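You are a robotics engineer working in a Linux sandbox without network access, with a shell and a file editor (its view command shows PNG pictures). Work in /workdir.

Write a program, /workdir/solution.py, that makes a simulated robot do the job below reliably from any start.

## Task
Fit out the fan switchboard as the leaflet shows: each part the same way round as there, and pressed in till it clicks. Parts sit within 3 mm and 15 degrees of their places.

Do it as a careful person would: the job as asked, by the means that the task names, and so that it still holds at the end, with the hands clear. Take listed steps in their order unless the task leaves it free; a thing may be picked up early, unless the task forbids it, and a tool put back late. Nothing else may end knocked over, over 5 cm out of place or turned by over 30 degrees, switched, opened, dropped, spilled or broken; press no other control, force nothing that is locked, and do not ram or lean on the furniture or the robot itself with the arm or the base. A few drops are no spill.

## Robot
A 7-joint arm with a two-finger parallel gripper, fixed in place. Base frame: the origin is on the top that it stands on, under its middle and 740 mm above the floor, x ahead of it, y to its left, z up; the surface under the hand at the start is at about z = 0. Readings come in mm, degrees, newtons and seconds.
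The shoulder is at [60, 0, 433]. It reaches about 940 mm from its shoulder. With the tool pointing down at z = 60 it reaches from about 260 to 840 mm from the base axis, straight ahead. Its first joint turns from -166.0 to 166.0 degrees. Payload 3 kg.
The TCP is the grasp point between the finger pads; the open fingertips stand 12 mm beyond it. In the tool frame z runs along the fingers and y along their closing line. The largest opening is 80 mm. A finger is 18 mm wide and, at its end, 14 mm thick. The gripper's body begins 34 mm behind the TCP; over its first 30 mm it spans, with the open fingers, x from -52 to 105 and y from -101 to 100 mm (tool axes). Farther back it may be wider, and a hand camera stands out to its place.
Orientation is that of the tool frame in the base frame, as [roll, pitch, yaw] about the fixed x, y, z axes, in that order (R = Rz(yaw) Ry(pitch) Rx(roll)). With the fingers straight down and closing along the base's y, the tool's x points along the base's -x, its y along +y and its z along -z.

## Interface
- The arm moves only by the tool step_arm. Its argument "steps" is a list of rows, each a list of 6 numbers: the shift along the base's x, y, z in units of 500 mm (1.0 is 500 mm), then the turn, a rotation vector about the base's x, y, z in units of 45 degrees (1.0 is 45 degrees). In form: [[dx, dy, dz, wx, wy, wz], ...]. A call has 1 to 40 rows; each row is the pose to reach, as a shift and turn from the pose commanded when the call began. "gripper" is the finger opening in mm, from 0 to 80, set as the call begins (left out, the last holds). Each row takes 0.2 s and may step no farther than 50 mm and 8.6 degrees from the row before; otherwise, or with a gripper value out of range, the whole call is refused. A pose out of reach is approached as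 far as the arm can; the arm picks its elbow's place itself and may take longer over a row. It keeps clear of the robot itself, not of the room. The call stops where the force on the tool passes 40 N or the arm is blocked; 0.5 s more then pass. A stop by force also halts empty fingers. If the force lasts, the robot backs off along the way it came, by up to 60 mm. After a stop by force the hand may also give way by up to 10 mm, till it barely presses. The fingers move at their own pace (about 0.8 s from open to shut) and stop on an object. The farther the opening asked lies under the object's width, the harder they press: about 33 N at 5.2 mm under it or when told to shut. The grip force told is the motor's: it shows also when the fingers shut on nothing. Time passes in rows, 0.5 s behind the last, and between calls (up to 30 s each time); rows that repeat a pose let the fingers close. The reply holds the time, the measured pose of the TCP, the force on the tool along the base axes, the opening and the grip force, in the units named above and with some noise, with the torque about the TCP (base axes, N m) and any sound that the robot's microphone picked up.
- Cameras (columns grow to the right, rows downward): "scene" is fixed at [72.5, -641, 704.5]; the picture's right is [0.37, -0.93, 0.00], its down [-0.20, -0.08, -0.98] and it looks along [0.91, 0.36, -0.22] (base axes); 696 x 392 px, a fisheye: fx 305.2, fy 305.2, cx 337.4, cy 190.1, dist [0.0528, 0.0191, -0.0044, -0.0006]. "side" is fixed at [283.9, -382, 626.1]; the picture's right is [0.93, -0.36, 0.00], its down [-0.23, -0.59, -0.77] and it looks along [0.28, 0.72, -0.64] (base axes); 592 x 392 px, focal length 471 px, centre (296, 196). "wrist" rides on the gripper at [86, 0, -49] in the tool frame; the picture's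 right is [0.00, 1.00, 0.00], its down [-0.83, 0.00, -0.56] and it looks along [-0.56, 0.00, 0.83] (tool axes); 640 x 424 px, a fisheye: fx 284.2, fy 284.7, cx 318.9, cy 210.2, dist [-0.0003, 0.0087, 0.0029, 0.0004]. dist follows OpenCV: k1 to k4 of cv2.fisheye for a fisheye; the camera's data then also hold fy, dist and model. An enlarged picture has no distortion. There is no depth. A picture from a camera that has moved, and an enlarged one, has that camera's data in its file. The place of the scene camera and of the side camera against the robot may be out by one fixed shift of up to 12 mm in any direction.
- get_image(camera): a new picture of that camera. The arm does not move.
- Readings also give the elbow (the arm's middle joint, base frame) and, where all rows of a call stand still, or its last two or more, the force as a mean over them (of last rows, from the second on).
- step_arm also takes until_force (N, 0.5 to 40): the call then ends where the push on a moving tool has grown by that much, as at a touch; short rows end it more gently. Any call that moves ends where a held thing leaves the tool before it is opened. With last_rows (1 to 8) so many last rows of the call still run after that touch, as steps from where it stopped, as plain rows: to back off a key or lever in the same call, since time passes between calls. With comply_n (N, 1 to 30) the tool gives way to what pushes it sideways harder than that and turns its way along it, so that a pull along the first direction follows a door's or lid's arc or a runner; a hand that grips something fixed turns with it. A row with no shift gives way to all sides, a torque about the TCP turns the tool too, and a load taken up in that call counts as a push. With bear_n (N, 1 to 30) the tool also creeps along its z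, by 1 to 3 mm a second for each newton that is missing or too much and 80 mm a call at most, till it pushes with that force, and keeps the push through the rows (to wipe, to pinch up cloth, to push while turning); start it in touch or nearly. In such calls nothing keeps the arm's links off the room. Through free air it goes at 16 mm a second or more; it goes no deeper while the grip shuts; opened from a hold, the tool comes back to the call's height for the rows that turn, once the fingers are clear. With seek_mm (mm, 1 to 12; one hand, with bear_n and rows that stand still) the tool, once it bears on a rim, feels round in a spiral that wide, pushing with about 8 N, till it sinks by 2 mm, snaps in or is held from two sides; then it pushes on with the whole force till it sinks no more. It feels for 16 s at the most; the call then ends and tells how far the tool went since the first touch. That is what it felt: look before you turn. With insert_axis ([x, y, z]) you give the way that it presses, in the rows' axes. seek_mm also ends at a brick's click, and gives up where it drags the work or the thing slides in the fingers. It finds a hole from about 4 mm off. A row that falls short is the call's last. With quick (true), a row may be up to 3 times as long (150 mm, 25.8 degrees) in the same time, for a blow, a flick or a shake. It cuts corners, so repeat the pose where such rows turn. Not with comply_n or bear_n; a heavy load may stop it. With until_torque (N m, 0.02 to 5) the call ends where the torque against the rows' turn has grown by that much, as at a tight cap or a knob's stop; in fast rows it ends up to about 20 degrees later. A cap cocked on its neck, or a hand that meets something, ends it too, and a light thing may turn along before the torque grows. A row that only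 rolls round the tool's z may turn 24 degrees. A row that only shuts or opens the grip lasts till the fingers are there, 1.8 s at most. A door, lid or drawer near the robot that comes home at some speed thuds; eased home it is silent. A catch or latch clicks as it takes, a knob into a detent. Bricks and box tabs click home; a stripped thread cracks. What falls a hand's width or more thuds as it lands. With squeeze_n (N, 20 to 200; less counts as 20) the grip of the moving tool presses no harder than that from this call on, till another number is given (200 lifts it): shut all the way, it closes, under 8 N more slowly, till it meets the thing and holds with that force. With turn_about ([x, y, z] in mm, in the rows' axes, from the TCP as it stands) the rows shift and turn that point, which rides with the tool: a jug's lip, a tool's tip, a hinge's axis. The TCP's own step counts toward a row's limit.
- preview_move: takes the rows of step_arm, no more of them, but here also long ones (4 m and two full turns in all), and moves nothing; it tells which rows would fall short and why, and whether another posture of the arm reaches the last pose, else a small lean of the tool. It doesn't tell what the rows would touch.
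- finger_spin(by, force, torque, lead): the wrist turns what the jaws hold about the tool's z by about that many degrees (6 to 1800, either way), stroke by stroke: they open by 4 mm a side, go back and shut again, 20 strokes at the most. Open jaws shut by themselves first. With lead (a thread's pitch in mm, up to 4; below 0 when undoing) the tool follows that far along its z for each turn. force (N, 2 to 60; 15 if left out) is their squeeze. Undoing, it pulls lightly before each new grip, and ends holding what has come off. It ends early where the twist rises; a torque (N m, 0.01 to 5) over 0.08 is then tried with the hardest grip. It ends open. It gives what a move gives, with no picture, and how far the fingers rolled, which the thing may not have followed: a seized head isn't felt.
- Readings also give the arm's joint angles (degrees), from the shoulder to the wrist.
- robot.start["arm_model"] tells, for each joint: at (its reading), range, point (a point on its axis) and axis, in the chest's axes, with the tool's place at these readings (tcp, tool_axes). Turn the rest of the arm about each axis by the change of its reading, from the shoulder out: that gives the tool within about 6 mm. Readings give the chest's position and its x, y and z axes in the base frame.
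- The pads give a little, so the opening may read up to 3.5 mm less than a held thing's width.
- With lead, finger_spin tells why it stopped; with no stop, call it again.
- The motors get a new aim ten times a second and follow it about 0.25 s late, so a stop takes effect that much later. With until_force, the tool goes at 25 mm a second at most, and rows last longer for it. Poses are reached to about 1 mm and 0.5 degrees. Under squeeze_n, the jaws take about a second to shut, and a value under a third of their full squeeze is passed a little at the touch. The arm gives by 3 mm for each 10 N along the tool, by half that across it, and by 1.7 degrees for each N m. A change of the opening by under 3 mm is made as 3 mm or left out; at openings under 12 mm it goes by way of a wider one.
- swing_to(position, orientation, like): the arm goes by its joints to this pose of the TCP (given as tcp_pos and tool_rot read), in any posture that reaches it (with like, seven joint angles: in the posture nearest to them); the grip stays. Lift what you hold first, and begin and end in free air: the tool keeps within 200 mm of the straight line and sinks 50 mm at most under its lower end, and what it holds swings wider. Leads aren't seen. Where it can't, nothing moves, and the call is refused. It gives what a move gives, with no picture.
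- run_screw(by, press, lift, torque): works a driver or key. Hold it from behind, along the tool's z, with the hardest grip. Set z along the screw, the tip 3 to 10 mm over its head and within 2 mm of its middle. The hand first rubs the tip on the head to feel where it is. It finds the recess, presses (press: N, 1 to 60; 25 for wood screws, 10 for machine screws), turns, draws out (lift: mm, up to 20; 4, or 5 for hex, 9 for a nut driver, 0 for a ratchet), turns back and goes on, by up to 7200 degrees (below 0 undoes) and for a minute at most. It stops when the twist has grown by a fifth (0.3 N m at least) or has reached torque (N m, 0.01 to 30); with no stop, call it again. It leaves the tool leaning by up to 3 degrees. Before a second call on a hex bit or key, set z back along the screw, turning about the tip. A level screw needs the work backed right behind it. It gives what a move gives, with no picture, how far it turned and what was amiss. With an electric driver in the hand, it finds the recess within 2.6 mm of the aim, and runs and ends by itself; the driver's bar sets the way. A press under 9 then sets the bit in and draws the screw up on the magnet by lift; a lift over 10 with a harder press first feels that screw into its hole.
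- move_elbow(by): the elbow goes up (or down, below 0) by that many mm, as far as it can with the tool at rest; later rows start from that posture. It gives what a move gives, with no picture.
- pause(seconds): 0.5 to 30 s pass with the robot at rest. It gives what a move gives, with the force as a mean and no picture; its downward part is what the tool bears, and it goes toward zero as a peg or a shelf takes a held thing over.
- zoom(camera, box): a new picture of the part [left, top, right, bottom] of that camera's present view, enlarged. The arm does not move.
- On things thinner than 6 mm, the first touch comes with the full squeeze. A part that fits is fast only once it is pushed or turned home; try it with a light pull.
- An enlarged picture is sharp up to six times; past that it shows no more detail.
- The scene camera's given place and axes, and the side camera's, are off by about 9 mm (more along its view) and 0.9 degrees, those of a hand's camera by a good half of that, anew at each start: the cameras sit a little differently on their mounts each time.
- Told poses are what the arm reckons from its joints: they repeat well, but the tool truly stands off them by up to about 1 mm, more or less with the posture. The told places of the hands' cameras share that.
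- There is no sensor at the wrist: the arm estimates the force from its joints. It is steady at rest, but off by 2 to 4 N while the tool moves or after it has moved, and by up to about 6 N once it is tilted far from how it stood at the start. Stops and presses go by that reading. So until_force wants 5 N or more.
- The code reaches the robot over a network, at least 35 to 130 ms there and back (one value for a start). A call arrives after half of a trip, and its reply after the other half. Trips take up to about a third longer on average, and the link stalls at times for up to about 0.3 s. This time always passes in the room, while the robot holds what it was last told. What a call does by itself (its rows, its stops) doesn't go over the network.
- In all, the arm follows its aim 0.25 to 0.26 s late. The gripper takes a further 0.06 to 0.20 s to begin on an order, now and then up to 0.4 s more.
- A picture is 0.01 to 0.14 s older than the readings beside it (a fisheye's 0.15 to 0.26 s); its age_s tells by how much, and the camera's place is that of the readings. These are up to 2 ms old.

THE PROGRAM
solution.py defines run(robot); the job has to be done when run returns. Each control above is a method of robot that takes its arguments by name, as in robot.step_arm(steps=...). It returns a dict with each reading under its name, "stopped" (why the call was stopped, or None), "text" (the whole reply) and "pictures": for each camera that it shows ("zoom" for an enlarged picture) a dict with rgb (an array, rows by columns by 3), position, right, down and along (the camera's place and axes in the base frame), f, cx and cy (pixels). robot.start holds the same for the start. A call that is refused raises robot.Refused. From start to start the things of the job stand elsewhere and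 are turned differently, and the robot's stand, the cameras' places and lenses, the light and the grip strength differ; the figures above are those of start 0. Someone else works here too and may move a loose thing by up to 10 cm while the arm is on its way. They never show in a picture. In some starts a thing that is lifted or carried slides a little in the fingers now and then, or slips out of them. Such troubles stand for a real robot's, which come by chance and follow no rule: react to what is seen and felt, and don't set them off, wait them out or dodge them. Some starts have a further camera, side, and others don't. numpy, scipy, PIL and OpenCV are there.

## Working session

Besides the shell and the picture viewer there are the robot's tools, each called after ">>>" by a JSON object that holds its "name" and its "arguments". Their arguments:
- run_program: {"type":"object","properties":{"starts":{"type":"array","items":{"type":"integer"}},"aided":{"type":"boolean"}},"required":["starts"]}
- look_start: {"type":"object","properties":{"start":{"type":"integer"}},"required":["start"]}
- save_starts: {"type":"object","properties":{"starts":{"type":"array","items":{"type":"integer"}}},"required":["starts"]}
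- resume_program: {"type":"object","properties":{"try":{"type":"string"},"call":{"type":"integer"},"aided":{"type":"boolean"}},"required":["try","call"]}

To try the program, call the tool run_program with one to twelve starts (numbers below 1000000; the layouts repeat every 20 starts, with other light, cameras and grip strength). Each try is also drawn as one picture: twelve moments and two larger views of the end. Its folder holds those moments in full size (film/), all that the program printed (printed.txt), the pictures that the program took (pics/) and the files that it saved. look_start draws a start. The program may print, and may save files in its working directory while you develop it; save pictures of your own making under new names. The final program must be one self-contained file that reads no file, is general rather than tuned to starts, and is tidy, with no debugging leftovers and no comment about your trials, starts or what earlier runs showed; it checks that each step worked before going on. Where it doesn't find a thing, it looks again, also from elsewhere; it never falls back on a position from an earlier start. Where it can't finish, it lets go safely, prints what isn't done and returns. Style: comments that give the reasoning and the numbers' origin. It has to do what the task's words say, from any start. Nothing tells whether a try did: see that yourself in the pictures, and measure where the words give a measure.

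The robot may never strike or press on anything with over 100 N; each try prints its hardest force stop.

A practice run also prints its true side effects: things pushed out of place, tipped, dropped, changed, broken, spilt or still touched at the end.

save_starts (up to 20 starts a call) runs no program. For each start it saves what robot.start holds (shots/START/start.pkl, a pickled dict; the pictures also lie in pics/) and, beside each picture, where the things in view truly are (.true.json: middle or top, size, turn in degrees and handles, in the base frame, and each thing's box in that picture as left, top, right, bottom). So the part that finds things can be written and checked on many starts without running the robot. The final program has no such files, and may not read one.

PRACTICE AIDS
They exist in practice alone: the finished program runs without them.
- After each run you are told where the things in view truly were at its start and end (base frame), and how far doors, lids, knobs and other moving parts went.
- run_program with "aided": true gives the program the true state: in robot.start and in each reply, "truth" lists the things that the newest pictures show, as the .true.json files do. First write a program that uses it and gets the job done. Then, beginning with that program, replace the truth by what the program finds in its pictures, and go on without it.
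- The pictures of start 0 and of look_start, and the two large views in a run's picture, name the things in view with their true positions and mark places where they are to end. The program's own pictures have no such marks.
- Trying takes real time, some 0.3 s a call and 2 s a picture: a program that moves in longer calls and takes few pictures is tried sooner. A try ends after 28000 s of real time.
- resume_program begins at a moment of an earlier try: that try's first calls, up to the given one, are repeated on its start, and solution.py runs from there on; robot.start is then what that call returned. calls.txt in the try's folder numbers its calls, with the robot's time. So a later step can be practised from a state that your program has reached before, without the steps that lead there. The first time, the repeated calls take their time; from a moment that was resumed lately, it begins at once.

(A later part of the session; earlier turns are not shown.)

```bash
cd /workdir; ls; wc -l src/*; cat src/s1_geometry.py src/s2_models.py
```

```text
base.py
build.sh
dev_tail.py
ed.py
fitlib.py
geo.py
kin.py
lay.py
m.py
p1.py
p2.py
p3.py
p4.py
p5.py
p6.py
pics
plan_a.txt
plan_b.txt
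rp.py
runs
shapes_fit.py
sheet.py
shots
solution.py
src
start0
t1.py
t2.py
t_board.py
t_col.py
t_marks.py
t_plan.py
t_scan.py
t_sh.py
tr.py
v
views.pkl
zchk.py
  169 src/s1_geometry.py
  114 src/s2_models.py
  366 src/s3_vision.py
  159 src/s4_arm.py
  204 src/s5_bench.py
  180 src/s6_plan.py
   83 src/s7_job.py
 1275 total
"""Fit out the fan switchboard as its leaflet shows.

Only the wrist camera is used. The board is found first and serves to calibrate
that camera; then the bench is searched for the parts. A part that lies on its
side is stood up on a free spot, taken again from above, lined up with its seat
in one picture that shows both, and pressed in till it clicks.

Lengths are in mm, angles in degrees, forces in N. A pose is a 4 x 4 matrix, in
the robot's base frame unless said otherwise.
"""
import itertools

import cv2
import numpy as np
from scipy import fft, ndimage
from scipy.spatial import ConvexHull
from scipy.spatial.transform import Rotation


class Setback(Exception):
    """A step did not work out; the caller looks again and tries anew."""


# ---------------------------------------------------------------- geometry

X, Y, Z = np.eye(3)


def dot(a, b):
    return np.sum(a * b, -1)


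def norm(v):
    return np.linalg.norm(v, axis=-1)


def unit(v):
    v = np.asarray(v, float)
    return v / np.maximum(norm(v), 1e-12)[..., None]


def heading(degrees):
    """The level unit vector (or vectors) at this bearing."""
    a = np.radians(degrees)
    return np.stack([np.cos(a), np.sin(a), 0 * a], -1)


def bearing(v):
    return np.degrees(np.arctan2(v[..., 1], v[..., 0]))


def wrap(degrees):
    return (degrees + 180) % 360 - 180


def frame(origin, axes):
    T = np.eye(4)
    T[:3, :3], T[:3, 3] = axes, origin
    return T


def pose(shift=(0, 0, 0), turn=(0, 0, 0)):
    """The pose with this origin, turned by this rotation vector."""
    return frame(shift, Rotation.from_rotvec(turn, degrees=True).as_matrix())


def turn_of(T):
    return Rotation.from_matrix(T[..., :3, :3]).as_rotvec(degrees=True)


def inverse(T):
    return np.linalg.inv(T)


def apply(T, points):
    return points @ np.swapaxes(T[..., :3, :3], -1, -2) + (T[:3, 3] if T.ndim == 2 else T[:, None, :3, 3])


def raised(T, height):
    return pose(height * Z) @ T


def difference(a, b):
    """The shift and the rotation vector that lead from pose a to pose b."""
    return b[:3, 3] - a[:3, 3], turn_of(b @ inverse(a))


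def tipping(a, b):
    """The shortest rotation vector that turns direction a into direction b."""
    axis = np.cross(a, b)
    angle = np.degrees(np.arctan2(norm(axis), a @ b))
    return (unit(axis) if norm(axis) > 1e-9 else Y) * angle


class Solid:
    """A convex body of one colour: the hull of `core`, rounded off by `fillet`."""

    def __init__(self, core, colour=None, fillet=0.0):
        core = np.array(core, float)
        self.core, self.colour, self.fillet = core, colour, fillet
        low, high = core.min(0), core.max(0)
        self.corners = core + fillet * (2 * core - low - high) / (high - low)
        self.span = low[2] - fillet, high[2] + fillet
        hull = ConvexHull(core)
        self.volume = hull.volume
        self.planes = np.unique(hull.equations.round(5), axis=0)
        self.faces = []
        for plane in self.planes:
            face = self.corners[abs(core @ plane[:3] + plane[3]) < 0.01]
            spokes = face - face.mean(0)
            angles = np.arctan2(np.cross(spokes[0], spokes) @ plane[:3], spokes @ spokes[0])
            self.faces.append(face[np.argsort(angles)])
        normals = hull.equations[:, :3]
        self.edges = np.array([
            (core[triangle[k - 1]], core[triangle[k - 2]], normals[i], normals[j])
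            for i, triangle in enumerate(hull.simplices) for k, j in enumerate(hull.neighbors[i])
            if j > i and normals[i] @ normals[j] < 0.9999])

    def shifted(self, by):
        return Solid(self.core + by, self.colour, self.fillet)

    def hides(self, points, eye, margin=0.0):
        """Whether the sight line from the eye to each point runs through the solid."""
        outside = points @ self.planes[:, :3].T + self.planes[:, 3] - 0.7 * self.fillet - margin + 0.02
        rate = (eye - points) @ self.planes[:, :3].T
        crossing = -outside / np.where(rate == 0, 1e-9, rate)
        return np.where(rate < 0, crossing, 0).max(1).clip(0) < np.where(rate >= 0, crossing, 1).min(1)


def block(width, length, bottom, top, colour=None, fillet=0.0, at=(0, 0)):
    return Solid([(at[0] + a * (width / 2 - fillet), at[1] + b * (length / 2 - fillet), z)
                  for a in (-1, 1) for b in (-1, 1) for z in (bottom + fillet, top - fillet)], colour, fillet)


def plug(width, length, height, chamfer, chamfer_height, colour):
    """A block whose lower edges are chamfered, to lead it into its hole."""
    return Solid([(a * (width / 2 - inset), b * (length / 2 - inset), z) for a in (-1, 1) for b in (-1, 1)
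                  for inset, z in ((chamfer, 0), (0, chamfer_height), (0, height))], colour)


def drum(diameter, bottom, top, colour=None, fillet=0.0, at=(0, 0), sides=24):
    ring = heading(np.arange(sides) * 360 / sides) * (diameter / 2 - fillet)
    return Solid([(at[0] + x, at[1] + y, z) for x, y, _ in ring for z in (bottom + fillet, top - fillet)],
                 colour, fillet)


def outline(solids, eye, spacing):
    """Points on the outlines and sharp creases that the eye sees, and the ways across those lines."""
    points, across = [], []
    for solid in solids:
        start, end, left, right = solid.edges.transpose(1, 0, 2)
        sight = unit(eye - start)
        left_seen, right_seen = dot(left, sight) > 0, dot(right, sight) > 0
        crease = left_seen & (dot(left, right) < 0.85) & (solid.fillet < 0.4)
        side = np.cross(end - start, sight)
        counts = np.maximum(1, norm(side) // spacing).astype(int) * ((left_seen != right_seen) | crease)
        edge = np.repeat(np.arange(len(counts)), counts)
        along = (np.arange(len(edge)) - (np.cumsum(counts) - counts)[edge] + 0.5) / counts[edge]
        outward = (unit(side) * np.where(dot(side, left + right) > 0, 1, -1)[:, None])[edge]
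        spots = start[edge] + (end - start)[edge] * along[:, None] + solid.fillet * outward
        seen = np.ones(len(edge), bool)
        for other in solids:
            if other is not solid:
                seen &= ~other.hides(spots, eye)
        points.append(spots[seen])
        across.append(outward[seen])
    return np.vstack(points), np.vstack(across)


# ---------------------------------------------------------------- the things
# Sizes are measured on close-up pictures. A part's frame has its origin in the
# middle of its foot, z toward its face, and x and y as the board's when fitted.

class Kind:
    """The shape of a part, and how it is held and told apart from its turned twins.

    skirt: height of the edge that comes to rest on its seat; the fingertips must stay above it
    depth: how far it slides in, or on, till it is home
    turns: turns about z that leave the outline the same
    marks: painted patches that show which way round it is
    """

    def __init__(self, name, solids, skirt, depth, turns, marks=()):
        self.name, self.solids, self.marks = name, solids, list(marks)
        self.skirt, self.depth, self.turns = skirt, depth, list(turns)
        self.round = len(self.turns) > 4
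        self.corners = np.vstack([solid.corners for solid in solids])
        self.middle = np.average([solid.corners.mean(0) for solid in solids], 0, [s.volume for s in solids])
        self.radius = norm(self.corners - self.middle).max()
        # The ways it can lie, each as the direction that then points down: upright
        # first, then on a side, on an end and on its face.
        planes = ConvexHull(self.corners).equations
        self.downs = []
        for down in (-Z, X, Y, Z + 0.2 * X):
            for _ in range(5):
                rate = planes[:, :3] @ down
                way = -(planes[:, :3] @ self.middle + planes[:, 3]) / np.maximum(rate, 1e-6)
                down = planes[np.argmin(way), :3]
            if all(down @ other < 0.98 and not (self.round and abs(down[2] - other[2]) < 0.1)
                   for other in self.downs):
                self.downs.append(down)

    def resting(self, down, spot, yaw):
        """The pose in which it lies with `down` downward and its middle over the spot."""
        T = pose(turn=yaw * Z) @ pose(turn=tipping(down, -Z))
        T[:3, 3] = spot - np.append(apply(T, self.middle)[:2], apply(T, self.corners)[:, 2].min())
        return T


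def module(width, colour, fillet=0.8):
    """A dark body that goes into the board, under a flange that stays on top."""
    return [plug(width - 4, 39, 20, 1.5, 3, 'dark'), block(width, 45, 20, 30, colour, fillet)]


def patch(corners, height, colour):
    return Solid([(x, y, height + dz) for x, y in corners for dz in (0, 0.05)], colour)


SHAFT = drum(6, 30, 40, 'metal', 0.5, sides=12)
ROCKER = Solid([(x, y, z) for x in (-8, 8) for y, z in ((-16.6, 30), (-16.6, 30.3), (15.8, 35), (16.5, 30))], 'white')
HALF_TURNS, QUARTER_TURNS, ANY_TURN = range(0, 360, 180), range(0, 360, 90), range(0, 360, 3)

SWITCH = Kind('white switch', module(23, 'white') + [ROCKER], 20, 20, HALF_TURNS,
              [block(16, 4, 30, 30.05, 'red', at=(0, -19.5))])
INDICATOR = Kind('red indicator', module(23, 'red') + [block(13.7, 26, 30, 34, 'red', 1.0)], 20, 20, HALF_TURNS)
HOLDER = Kind('ivory fuse holder', module(23, 'ivory', 0.3) + [block(12.7, 26.6, 30, 30.05, 'pocket')],
              20, 20, HALF_TURNS)
CARRIER = Kind('green fuse carrier', [plug(12, 26, 10, 1.2, 2.5, 'brass'), block(16, 32, 10, 26, 'green', 1.5)],
               10, 10, HALF_TURNS)
REGULATOR = Kind('cream fan regulator', module(46, 'ivory') + [SHAFT], 20, 20, QUARTER_TURNS,
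                 [patch([(-3.6, 21.7), (3.6, 21.7), (0, 16)], 30, 'red')])
DIMMER = Kind('grey dimmer', module(23, 'grey') + [SHAFT], 20, 20, HALF_TURNS)
SOCKET = Kind('white socket', module(46, 'white'), 20, 20, QUARTER_TURNS,
              [drum(size, 30, 30.05, 'dark', at=at, sides=12)
               for size, at in ((9, (0, 10.8)), (6.5, (-9.2, -7.4)), (6.5, (9.2, -7.4)))])
BLACK_KNOB = Kind('black dimmer knob', [drum(18, 0, 16, 'dark', 1.0)], 0, 10, ANY_TURN)
BLUE_KNOB = Kind('blue regulator knob', [drum(29, 0, 16, 'blue', 1.0)], 0, 10, ANY_TURN,
                 [block(3, 13.5, 16, 16.05, 'white', at=(0, 6.75))])

# The leaflet's steps in their order, with the place of each part's foot in the board's
# frame: origin on the table under its middle, x to the right as in the leaflet, y toward
# the row of switches. The last entry is the step whose part carries this one.
STEPS = [(SWITCH, (-75, 36, 24), None), (SWITCH, (-45, 36, 24), None), (SWITCH, (-15, 36, 24), None),
         (SWITCH, (15, 36, 24), None), (INDICATOR, (45, 36, 24), None), (HOLDER, (75, 36, 24), None),
         (CARRIER, (75, 36, 44), 5), (REGULATOR, (-63, -36, 24), None), (DIMMER, (0, -36, 24), None),
         (SOCKET, (63, -36, 24), None), (BLACK_KNOB, (0, -36, 54), 8), (BLUE_KNOB, (-63, -36, 54), 7)]
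KINDS = list(dict.fromkeys(kind for kind, _, _ in STEPS))

BOARD_TOP = 44
BOX = block(220, 160, 0, BOARD_TOP, 'wood')
CLEATS = [block(256, 122, 0, 11), block(182, 196, 0, 11)]
# The sharp lines on the board's top: its rim and its holes, each 0.6 wider than the body it takes.
BOARD_LINES = [block(216, 156, BOARD_TOP - 0.05, BOARD_TOP)] + [
    block(np.ptp(kind.solids[0].corners[:, 0]) + 0.6, 39.6, BOARD_TOP, BOARD_TOP + 0.05, at=place[:2])
    for kind, place, base in STEPS if base is None]

# The leaflet stands as a wedge; its frame's origin is the middle of its front edge.
LEAFLET_WIDTH, LEAFLET_DEPTH, LEAFLET_HEIGHT = 420, 193, 265
LEAFLET = Solid([(x, y, z) for x in (-LEAFLET_WIDTH / 2, LEAFLET_WIDTH / 2)
                 for y, z in ((0, 0), (LEAFLET_DEPTH, 0), (LEAFLET_DEPTH, LEAFLET_HEIGHT))])

# In the base frame: the plate that the robot stands on, the pedestal under it and the robot's column.
STAND = [block(345, 347, 68, 100, at=(-22.5, 48.5)), drum(250, 0, 68, sides=12), drum(210, 100, 480, sides=12)]


def hand_solids(opening):
    """The fingers and what stands behind them, in the tool's frame."""
    fingers = [Solid([(a * half_width, side * (opening / 2 + out), z) for a in (-1, 1)
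                      for half_width, thickness, z in ((6.5, 12, 12), (9, 14, 9.5), (10.5, 26, -34))
                      for out in (0, thickness)]) for side in (-1, 1)]
    return fingers + HAND_BODY


HAND_BODY = [
    Solid([(a * x, b * 101, z) for a in (-1, 1) for b in (-1, 1)
           for x, z in ((18, -34), (21, -45), (27, -90), (31, -100))]),
    block(24, 25, -86, -49, at=(-40, 0)),
    Solid([(x, y, z) for y in (-12.5, 12.5)
           for x, z in ((96, -55), (111, -75), (91, -88), (75, -68), (25, -80), (25, -95))]),
    drum(90, -160, -100, sides=12)]
FINGERTIP, PAD_MIDDLE, FULL_OPENING = 12, 3, 80
```

```bash
cd /workdir; cat src/s3_vision.py
```

```text
# ---------------------------------------------------------------- seeing

def camera_pose(picture):
    return frame(picture['position'], np.c_[picture['right'], picture['down'], picture['along']])


def pixels(lens, local):
    """Where points, given in the camera's axes, show in a picture made with this lens."""
    x, y, z = np.moveaxis(local, -1, 0)
    if lens.get('model') == 'fisheye':
        off_axis = np.hypot(x, y) + 1e-9
        angle = np.arctan2(off_axis, z)
        scale = angle * np.polyval([*lens['dist'][::-1], 1], angle ** 2) / off_axis
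    else:
        scale = 1 / np.maximum(z, 1e-3)
    return np.stack([lens['cx'] - 0.5 + lens['f'] * scale * x,
                     lens['cy'] - 0.5 + lens.get('fy', lens['f']) * scale * y], -1)


def shade_of(rgb):
    """Log brightness and the log ratios red : green and blue : green. Against the table's
    own shade these hardly change with exposure, light and colour cast."""
    red, green, blue = np.moveaxis(rgb + 8, -1, 0)
    return np.log(np.stack([(red + green + blue) / 3, red / green, blue / green], -1))


# Shades relative to the table's, from pictures under many lights. For each colour: the ranges
# of brightness, red and blue on faces that look up, then on steep faces.
SHADES = {
    'table': [((-0.7, 0.5), (-0.04, 0.04), (-0.04, 0.03))] * 2,
    'dark': [((-0.85, -0.25), (0.16, 0.27), (0.04, 0.15)), ((-1.7, -0.8), (0.06, 0.19), (-0.04, 0.09))],
    'white': [((0.6, 1.1), (0.17, 0.26), (0.05, 0.12)), ((-0.3, 0.7), (0.15, 0.24), (-0.02, 0.08))],
    'grey': [((0.05, 0.45), (0.18, 0.24), (0.1, 0.16)), ((-0.55, 0.15), (0.12, 0.21), (0.06, 0.14))],
    'ivory': [((0.35, 1.0), (0.24, 0.3), (-0.1, -0.03)), ((-0.4, 0.55), (0.17, 0.27), (-0.17, -0.06))],
    'pocket': [((-1.1, 0.5), (0.22, 0.31), (-0.13, -0.02))] * 2,
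    'metal': [((-0.3, 1.0), (0.11, 0.29), (-0.14, 0.15))] * 2,
    'red': [((-0.35, 0.4), (0.7, 1.5), (-0.07, 0.1)), ((-1.1, 0.1), (0.7, 1.55), (-0.13, 0.04))],
    'green': [((-0.25, 0.35), (-0.42, -0.15), (-0.33, -0.14)), ((-1.2, -0.3), (-0.52, -0.2), (-0.36, -0.2))],
    'brass': [((-0.1, 0.9), (0.2, 0.38), (-0.46, -0.18)), ((-0.9, -0.1), (0.03, 0.25), (-0.55, -0.33))],
    'blue': [((-0.1, 0.4), (-0.25, 0.0), (0.35, 0.62)), ((-1.1, -0.3), (-0.33, -0.12), (0.3, 0.57))],
    'wood': [((-0.9, 0.0), (0.38, 0.6), (-0.15, 0.0)), ((-1.2, -0.2), (0.3, 0.6), (-0.3, 0.0))],
}
SHADE_SLACK = np.array([0.15, 0.03, 0.03])


def misfit(shades, colour, steep=False):
    """How far shades lie outside a colour's range: 0 inside it, 1 at three times the slack or more."""
    low, high = np.array(SHADES[colour][int(steep)]).T
    excess = np.maximum(low - shades, shades - high).clip(0) / SHADE_SLACK
    return np.minimum(dot(excess, excess) / 9, 1)


class View:
    """A picture of the wrist camera, and where that camera stood."""

    def __init__(self, picture, tool, opening, mount):
        self.picture, self.tool = picture, tool
        self.rgb = cv2.GaussianBlur(picture['rgb'].astype(np.float32), (0, 0), 1.0)
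        self.hand = [(solid, tool) for solid in hand_solids(opening)[:3]]
        self.correct(mount)
        # The table's shade is that of the commonest grey-green in the picture.
        shades = shade_of(self.rgb[::4, ::4]).reshape(-1, 3)
        self.table = np.array([4.6, -0.19, -0.12])
        for window in (0.12, 0.06, 0.04):
            alike = (abs(shades - self.table)[:, 1:] < window).all(1) & (shades[:, 0] > 3.6)
            if alike.any():
                self.table = np.median(shades[alike], 0)

    def correct(self, mount):
        """`mount` is the pose, in the tool's frame, by which the camera sits off its told place."""
        self.pose = self.tool @ mount @ inverse(self.tool) @ camera_pose(self.picture)
        self.eye = self.pose[:3, 3]

    def pixels(self, points):
        return pixels(self.picture, (points - self.eye) @ self.pose[:3, :3])

    def pixel_size(self, point):
        return norm(point - self.eye) / self.picture['f']

    def colours(self, points):
        """The colours seen at a two-dimensional array of points."""
        return cv2.remap(self.rgb, self.pixels(points).astype(np.float32), None, cv2.INTER_CUBIC,
                         borderMode=cv2.BORDER_REPLICATE).clip(0, 255)

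    def shades(self, points):
        return shade_of(self.colours(points)) - self.table

    def sees(self, points, blockers=(), margin=1.0):
        """Which points lie in the picture, hidden neither by the hand nor by a (solid, pose) blocker."""
        flat = points.reshape(-1, 3)
        where = self.pixels(flat)
        seen = ((where > 3) & (where < np.array(self.rgb.shape[1::-1]) - 4)).all(1)
        for solid, T in [*self.hand, *blockers]:
            back = inverse(T)
            seen[seen] = ~solid.hides(apply(back, flat[seen]), apply(back, self.eye), margin)
        return seen.reshape(points.shape[:-1])

    def outline(self, solids, T, blockers):
        size = max(np.ptp(solid.corners, axis=0).max() for solid in solids)
        points, across = outline(solids, apply(inverse(T), self.eye), min(size / 30, 5))
        points, across = apply(T, points), across @ T[:3, :3].T
        seen = self.sees(points, blockers)
        return points[seen], across[seen]

    def contrast(self, points, across, reach):
        """The colour gradient, per pixel and relative to the brightness, along a line across each point."""
        pixel = self.pixel_size(points.mean(0))
        count = int(reach / (0.6 * pixel)) + 2
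        offsets = np.arange(-count, count + 1) * 0.6 * pixel
        along = np.cross(across, unit(points - self.eye)) * 2 * pixel
        line = points[:, None] + across[:, None] * offsets[:, None]
        colour = sum(self.colours(line + side * along[:, None]) for side in (-1, 0, 1)) / 3
        gradient = norm(colour[:, 2:] - colour[:, :-2]) / 1.2
        level = ndimage.uniform_filter1d(colour.mean(2), 13, axis=1, mode='nearest')[:, 1:-1]
        return offsets[1:-1], gradient / (level + 25)


FAINT_EDGE = 0.02  # grain stays under this gradient


def nearest_edges(view, points, across, reach):
    """How far across each point the nearest strong edge lies; NaN where there is none."""
    offsets, contrast = view.contrast(points, across, reach)
    before, here, after = contrast[:, :-2], contrast[:, 1:-1], contrast[:, 2:]
    peaks = (here >= before) & (here > after) & (here > FAINT_EDGE)
    rating = peaks * np.sqrt(here) * np.exp(-1.5 * (offsets[1:-1] / reach) ** 2)
    best = np.arange(len(points)), rating.argmax(1)
    between = (after - before)[best] / (2 * np.maximum((2 * here - before - after)[best], 1e-9))
    return np.where(peaks[best], offsets[1:-1][best[1]] + between * (offsets[1] - offsets[0]), np.nan)


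def fit_edges(view, solids, T, spread, pivot=None, blockers=()):
    """Move a model till its edges lie on the picture's. Gives the pose and the share of edges found.

    `spread` tells how far off T may be: three shifts along the pivot frame's axes and three turns
    about them. The three loosest are searched on a grid, since an edge is easily mistaken for a
    parallel one; least squares then settle all six.
    """
    pivot = pose(apply(T, solids[0].corners.mean(0))) if pivot is None else pivot
    spread, change = np.array(spread, float), np.zeros(6)
    fine = max(0.35, 1.2 * view.pixel_size(pivot[:3, 3]))

    def model():
        moved = pivot @ pose(change[:3], change[3:]) @ inverse(pivot) @ T
        points, across = view.outline(solids, moved, blockers)
        lever = np.radians(np.cross(points - pivot[:3, 3], across))
        return moved, points, across, np.c_[across @ pivot[:3, :3], lever @ pivot[:3, :3]]

    for stage, extent in [('search', 1), ('search', 0.25), ('settle', 4), ('settle', 2.5), ('settle', 2)]:
        _, points, across, effect = model()
        if len(points) < 12:
            return T, 0.0
        if stage == 'search':
            sway = spread * extent * abs(effect).max(0)
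            trials = np.zeros((15 ** 3, 6))
            loosest = np.argsort(-sway)[:3]
            trials[:, loosest] = np.mgrid[-1:1:15j, -1:1:15j, -1:1:15j].reshape(3, -1).T * (spread * extent)[loosest]
            shifts = trials @ effect.T
            offsets, contrast = view.contrast(points, across, abs(shifts).max() + fine)
            step = offsets[1] - offsets[0]
            strength = ndimage.maximum_filter1d(contrast / (contrast + 3 * FAINT_EDGE),
                                                1 + 2 * int(sway.max() / 14 / step + 0.5), axis=1)
            scores = strength[np.arange(len(points)), np.rint((shifts - offsets[0]) / step).astype(int)].mean(1)
            far = (change + trials) / np.maximum(spread, 1e-6)
            change = change + trials[np.argmax(scores - 0.02 * dot(far, far))]
        else:
            found = nearest_edges(view, points, across, extent * fine)
            effect, found = effect[np.isfinite(found)], found[np.isfinite(found)]
            # Points on one edge err together, so all of them count as 30 independent ones.
            prior, step = np.diag(4 / np.maximum(spread, 1e-3) ** 2), np.zeros(6)
            for _ in range(6):
                weight = 30 / len(points) * (2 / fine) ** 2 / (1 + ((found - effect @ step) / (extent * fine / 4)) ** 2)
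                step = np.linalg.solve(effect.T * weight @ effect + prior, effect.T * weight @ found - prior @ change)
            change = change + step
    moved, points, across, _ = model()
    if len(points) < 12:
        return T, 0.0
    return moved, np.mean(abs(nearest_edges(view, points, across, 2 * fine)) < fine)


def level_grid(centre, count, cell):
    """A square of points in a level plane; rows run along y and columns along x."""
    steps = (np.arange(count) - count // 2) * cell
    return centre + steps[None, :, None] * X + steps[:, None, None] * Y


def paint(solids, T, eye, grid, cell):
    """The model as the eye sees it against a level grid: a mask for each (colour, steep)."""
    local_eye = apply(inverse(T), eye)
    canvas, labels = np.zeros(grid.shape[:2], np.uint8), {}
    # The solids are stacked along the part's z, so the farthest along z is painted first.
    for solid in sorted(solids, key=lambda s: -abs(local_eye[2] - np.clip(local_eye[2], *s.span))):
        for plane, face in zip(solid.planes, solid.faces):
            if plane[:3] @ local_eye + plane[3] > 0:
                rays = apply(T, face) - eye
                spots = eye + rays * ((grid[0, 0, 2] - eye[2]) / np.minimum(rays[:, 2], -1e-3))[:, None]
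                label = labels.setdefault((solid.colour, T[2, :3] @ plane[:3] < 0.6), len(labels) + 1)
                corners = ((spots - grid[0, 0])[:, :2] / cell * 16).clip(-1e5, 1e5).astype(np.int32)
                cv2.fillConvexPoly(canvas, corners, label, cv2.LINE_8, 4)
    return {key: canvas == label for key, label in labels.items()}


class Patch:
    """The picture's shades on a level grid, for sliding painted models over them."""

    def __init__(self, view, centre, cell, blockers=(), backdrop=('table',), count=128):
        self.view, self.cell, self.grid = view, cell, level_grid(centre, count, cell)
        self.shades, self.seen = view.shades(self.grid), view.sees(self.grid, blockers)
        # Shadows and pools of light change the brightness from place to place.
        table = self.seen & (misfit(self.shades, 'table') < 0.1)
        if table.mean() > 0.1:
            self.shades = self.shades - np.median(self.shades[table], 0)
        # A cell speaks for a model where it has the model's colour, and against it where it has
        # another one, most of all the backdrop's.
        self.backdrop = np.min([misfit(self.shades, colour) for colour in backdrop], 0).clip(0, 0.65)
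        self.spectra = {}
        shifts = fft.fftfreq(count, 1 / count) * cell
        self.shifts = shifts[None, :, None] * X + shifts[:, None, None] * Y
        self.distances = norm(self.shifts)

    def shows(self, colour, reach):
        """Whether a fingernail's area of this colour lies within reach of the middle."""
        alike = np.minimum(misfit(self.shades, colour), misfit(self.shades, colour, True)) < self.backdrop - 0.3
        return (alike & self.seen & (fft.fftshift(self.distances) < reach)).sum() * self.cell ** 2 > 60

    def spectrum(self, key):
        if key not in self.spectra:
            gain = (self.backdrop - misfit(self.shades, *key)) / 0.65 * self.seen
            self.spectra[key] = fft.rfft2(gain.astype(np.float32))
        return self.spectra[key]

    def slide(self, solids, T, reach):
        """Shift a model to its best place: the area that speaks for it, that area's share, the pose."""
        masks = paint(solids, T, self.view.eye, self.grid, self.cell)
        scores = fft.irfft2(sum(self.spectrum(key) * fft.rfft2(mask.astype(np.float32)).conj()
                                for key, mask in masks.items()))
        best = np.unravel_index(np.argmax(np.where(self.distances <= reach, scores, -np.inf)), scores.shape)
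        area = sum(mask.sum() for mask in masks.values())
        return scores[best] * self.cell ** 2, scores[best] / max(area, 1), pose(self.shifts[best]) @ T


# Weights on log red, green and blue that make a mark of each colour stand out from its ground by about 1.
MARK_WEIGHTS = {'red': (1, -1, 0), 'dark': (-0.3, -0.3, -0.3), 'white': (1, 0, 0)}


def read_marks(view, kind, T):
    """Of the poses that share this outline, the one that the part's marks show; None if they do not tell."""
    if not kind.marks:
        return T
    if unit(view.eye - T[:3, 3]) @ T[:3, 2] < 0.2:
        return None
    spots = np.vstack([(mark.corners + 2 * mark.corners.mean(0)) / 3 for mark in kind.marks])
    twins = np.array([T @ pose(turn=turn * Z) for turn in kind.turns])
    points = apply(twins, spots)
    seen = view.sees(points)
    if seen.mean(1).min() < 0.5:
        return None
    strength = np.log(view.colours(points) + 8) @ MARK_WEIGHTS[kind.marks[0].colour]
    strength = (strength * seen).sum(1) / seen.sum(1)
    best = strength.argmax()
    rivals = abs(wrap(np.array(kind.turns) - kind.turns[best])) > 30
    return twins[best] if strength[best] - strength[rivals].max() > 0.3 else None


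def settle(view, kind, T, blockers):
    """Fit a resting part's edges. It may lean a little more or less than its model, on a cleat for one."""
    spin = 0 if kind.round and abs(T[2, 2]) > 0.9 else 10
    return fit_edges(view, kind.solids, T, (4, 4, 0.7, 1, 1, spin), pose(apply(T, kind.middle)), blockers)


def locate(view, kinds, spot, reach, blockers=()):
    """The part, of one of these kinds, that rests within reach of the spot: its kind and pose, or None.

    Every way of lying is painted at every heading and slid over the colours; the best few are then
    judged by their edges as well.
    """
    area = Patch(view, spot + 12 * Z, 1.25, blockers, ('table',) if spot[2] < 20 else ('table', 'wood'))
    guesses = []
    for kind in kinds:
        if area.shows(kind.solids[:2][-1].colour, reach + kind.radius):
            for down in kind.downs:
                span = 360 if abs(down[2]) < 0.999 else 1 if kind.round else 180
                slid = (area.slide(kind.solids, kind.resting(down, spot, yaw), reach) for yaw in range(0, span, 15))
                guesses.append((*max(slid, key=lambda guess: guess[0]), kind))
    guesses.sort(key=lambda guess: -guess[0])
    best, best_rating = None, 0
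    for score, share, T, kind in guesses[:4]:
        if share > 0.3 and score > 0.7 * guesses[0][0]:
            T, support = settle(view, kind, T, blockers)
            score, share, _ = area.slide(kind.solids, T, 0)
            if share > 0.45 and support > 0.55 and score * support > best_rating:
                best, best_rating = (kind, T), score * support
    return best


def board_guesses(view):
    """Rough poses of brown boxes of the board's size in a wide picture, the likeliest first."""
    grid = level_grid(BOARD_TOP * Z, 250, 8)
    brown = (misfit(view.shades(grid), 'wood') < 0.5) & view.sees(grid) & (norm(grid) < 900)
    density = cv2.blur(brown.astype(np.float32), (21, 21))
    guesses = []
    while density.max() > 0.3 and len(guesses) < 4:
        spot = grid[np.unravel_index(density.argmax(), density.shape)]
        density[norm(grid - spot) < 180] = 0
        area = Patch(view, spot, 4)
        guesses.append(max((area.slide([BOX], pose(spot - BOARD_TOP * Z, yaw * Z), 100) for yaw in range(0, 180, 5)),
                           key=lambda guess: guess[0]))
    return [T for _, share, T in sorted(guesses, key=lambda guess: -guess[0]) if share > 0.25]


def fit_board(view, guess):
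    """The board's pose from a rough one that may be half a turn off; the holes tell which way round."""
    fits = []
    for turn in HALF_TURNS:
        T, _ = fit_edges(view, BOARD_LINES, guess @ pose(turn=turn * Z), (25, 25, 1, 0.2, 0.2, 8))
        fits.append(fit_edges(view, BOARD_LINES, T, (8, 8, 20, 1, 1, 1)))
    return max(fits, key=lambda fit: fit[1])


def calibrate(views, board, mount):
    """The camera's mounting error and the board's pose that make all views of the board agree.

    The told mount is off by some 5 mm and half a degree, more than a hole's lead-in forgives.
    The board's size and height are known and views from different sides show the rest.
    """
    for _ in range(2):
        effects, gaps = [], []
        for view in views:
            view.correct(mount)
            seen_at, support = fit_edges(view, BOARD_LINES, board, (14, 14, 16, 1, 1, 1))
            seen_at, support = fit_edges(view, BOARD_LINES, seen_at, (3, 3, 4, 1, 1, 1))
            if support < 0.5:
                continue
            points, across = view.outline(BOARD_LINES, seen_at, ())
            axes, lever = view.tool[:3, :3], np.radians(np.cross(points - view.tool[:3, 3], across))
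            board_turn = np.radians(np.cross(points - board[:3, 3], across))[:, 2]
            weight = np.sqrt(10 / len(points)) / 0.3
            effects.append(np.c_[-across @ axes, -lever @ axes, across[:, :2], board_turn] * weight)
            gaps.append(dot(points - apply(board @ inverse(seen_at), points), across) * weight)
        if not gaps:
            raise Setback('the board could not be measured')
        prior = np.diag([1 / 6] * 3 + [1 / 0.5] * 3 + [1e-3] * 3)
        so_far = np.r_[mount[:3, 3], turn_of(mount), 0, 0, 0]
        step = np.linalg.lstsq(np.vstack([*effects, prior]), np.concatenate([*gaps, -prior @ so_far]), rcond=None)[0]
        mount = pose(step[:3], step[3:6]) @ mount
        board = pose((*step[6:8], 0)) @ board @ pose(turn=step[8] * Z)
    return board, mount


def find_leaflet(view, board):
    """The leaflet's pose, from its pale rim against the table behind the board; None if not seen."""
    half, slope = LEAFLET_WIDTH / 2, LEAFLET_HEIGHT / LEAFLET_DEPTH
    front, side = np.linspace(-half + 8, half - 8, 24), np.linspace(8, 50, 6)
    paper = np.array([(x, 3, 3 * slope) for x in front] + [(s * (half - 5), y, y * slope) for s in (-1, 1) for y in side])
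    table = np.array([(x, -6, 0) for x in front] + [(s * (half + 8), y, 0) for s in (-1, 1) for y in side - 12])
    trials = np.array([board @ pose((x, y, 0), yaw * Z)
                       for x in range(-160, 161, 8) for y in range(140, 270, 3) for yaw in range(-12, 13, 2)])
    on_paper = view.shades(apply(trials, paper))
    pale = np.minimum(misfit(on_paper, 'table'), (on_paper[..., 0] / 0.25).clip(0, 1))
    scores = pale.mean(1) - misfit(view.shades(apply(trials, table)), 'table').mean(1)
    if scores.max() < 0.5:
        return None
    best = trials[scores > scores.max() - 0.03]
    return frame(best[:, :3, 3].mean(0), Rotation.from_matrix(best[:, :3, :3]).mean().as_matrix())
```

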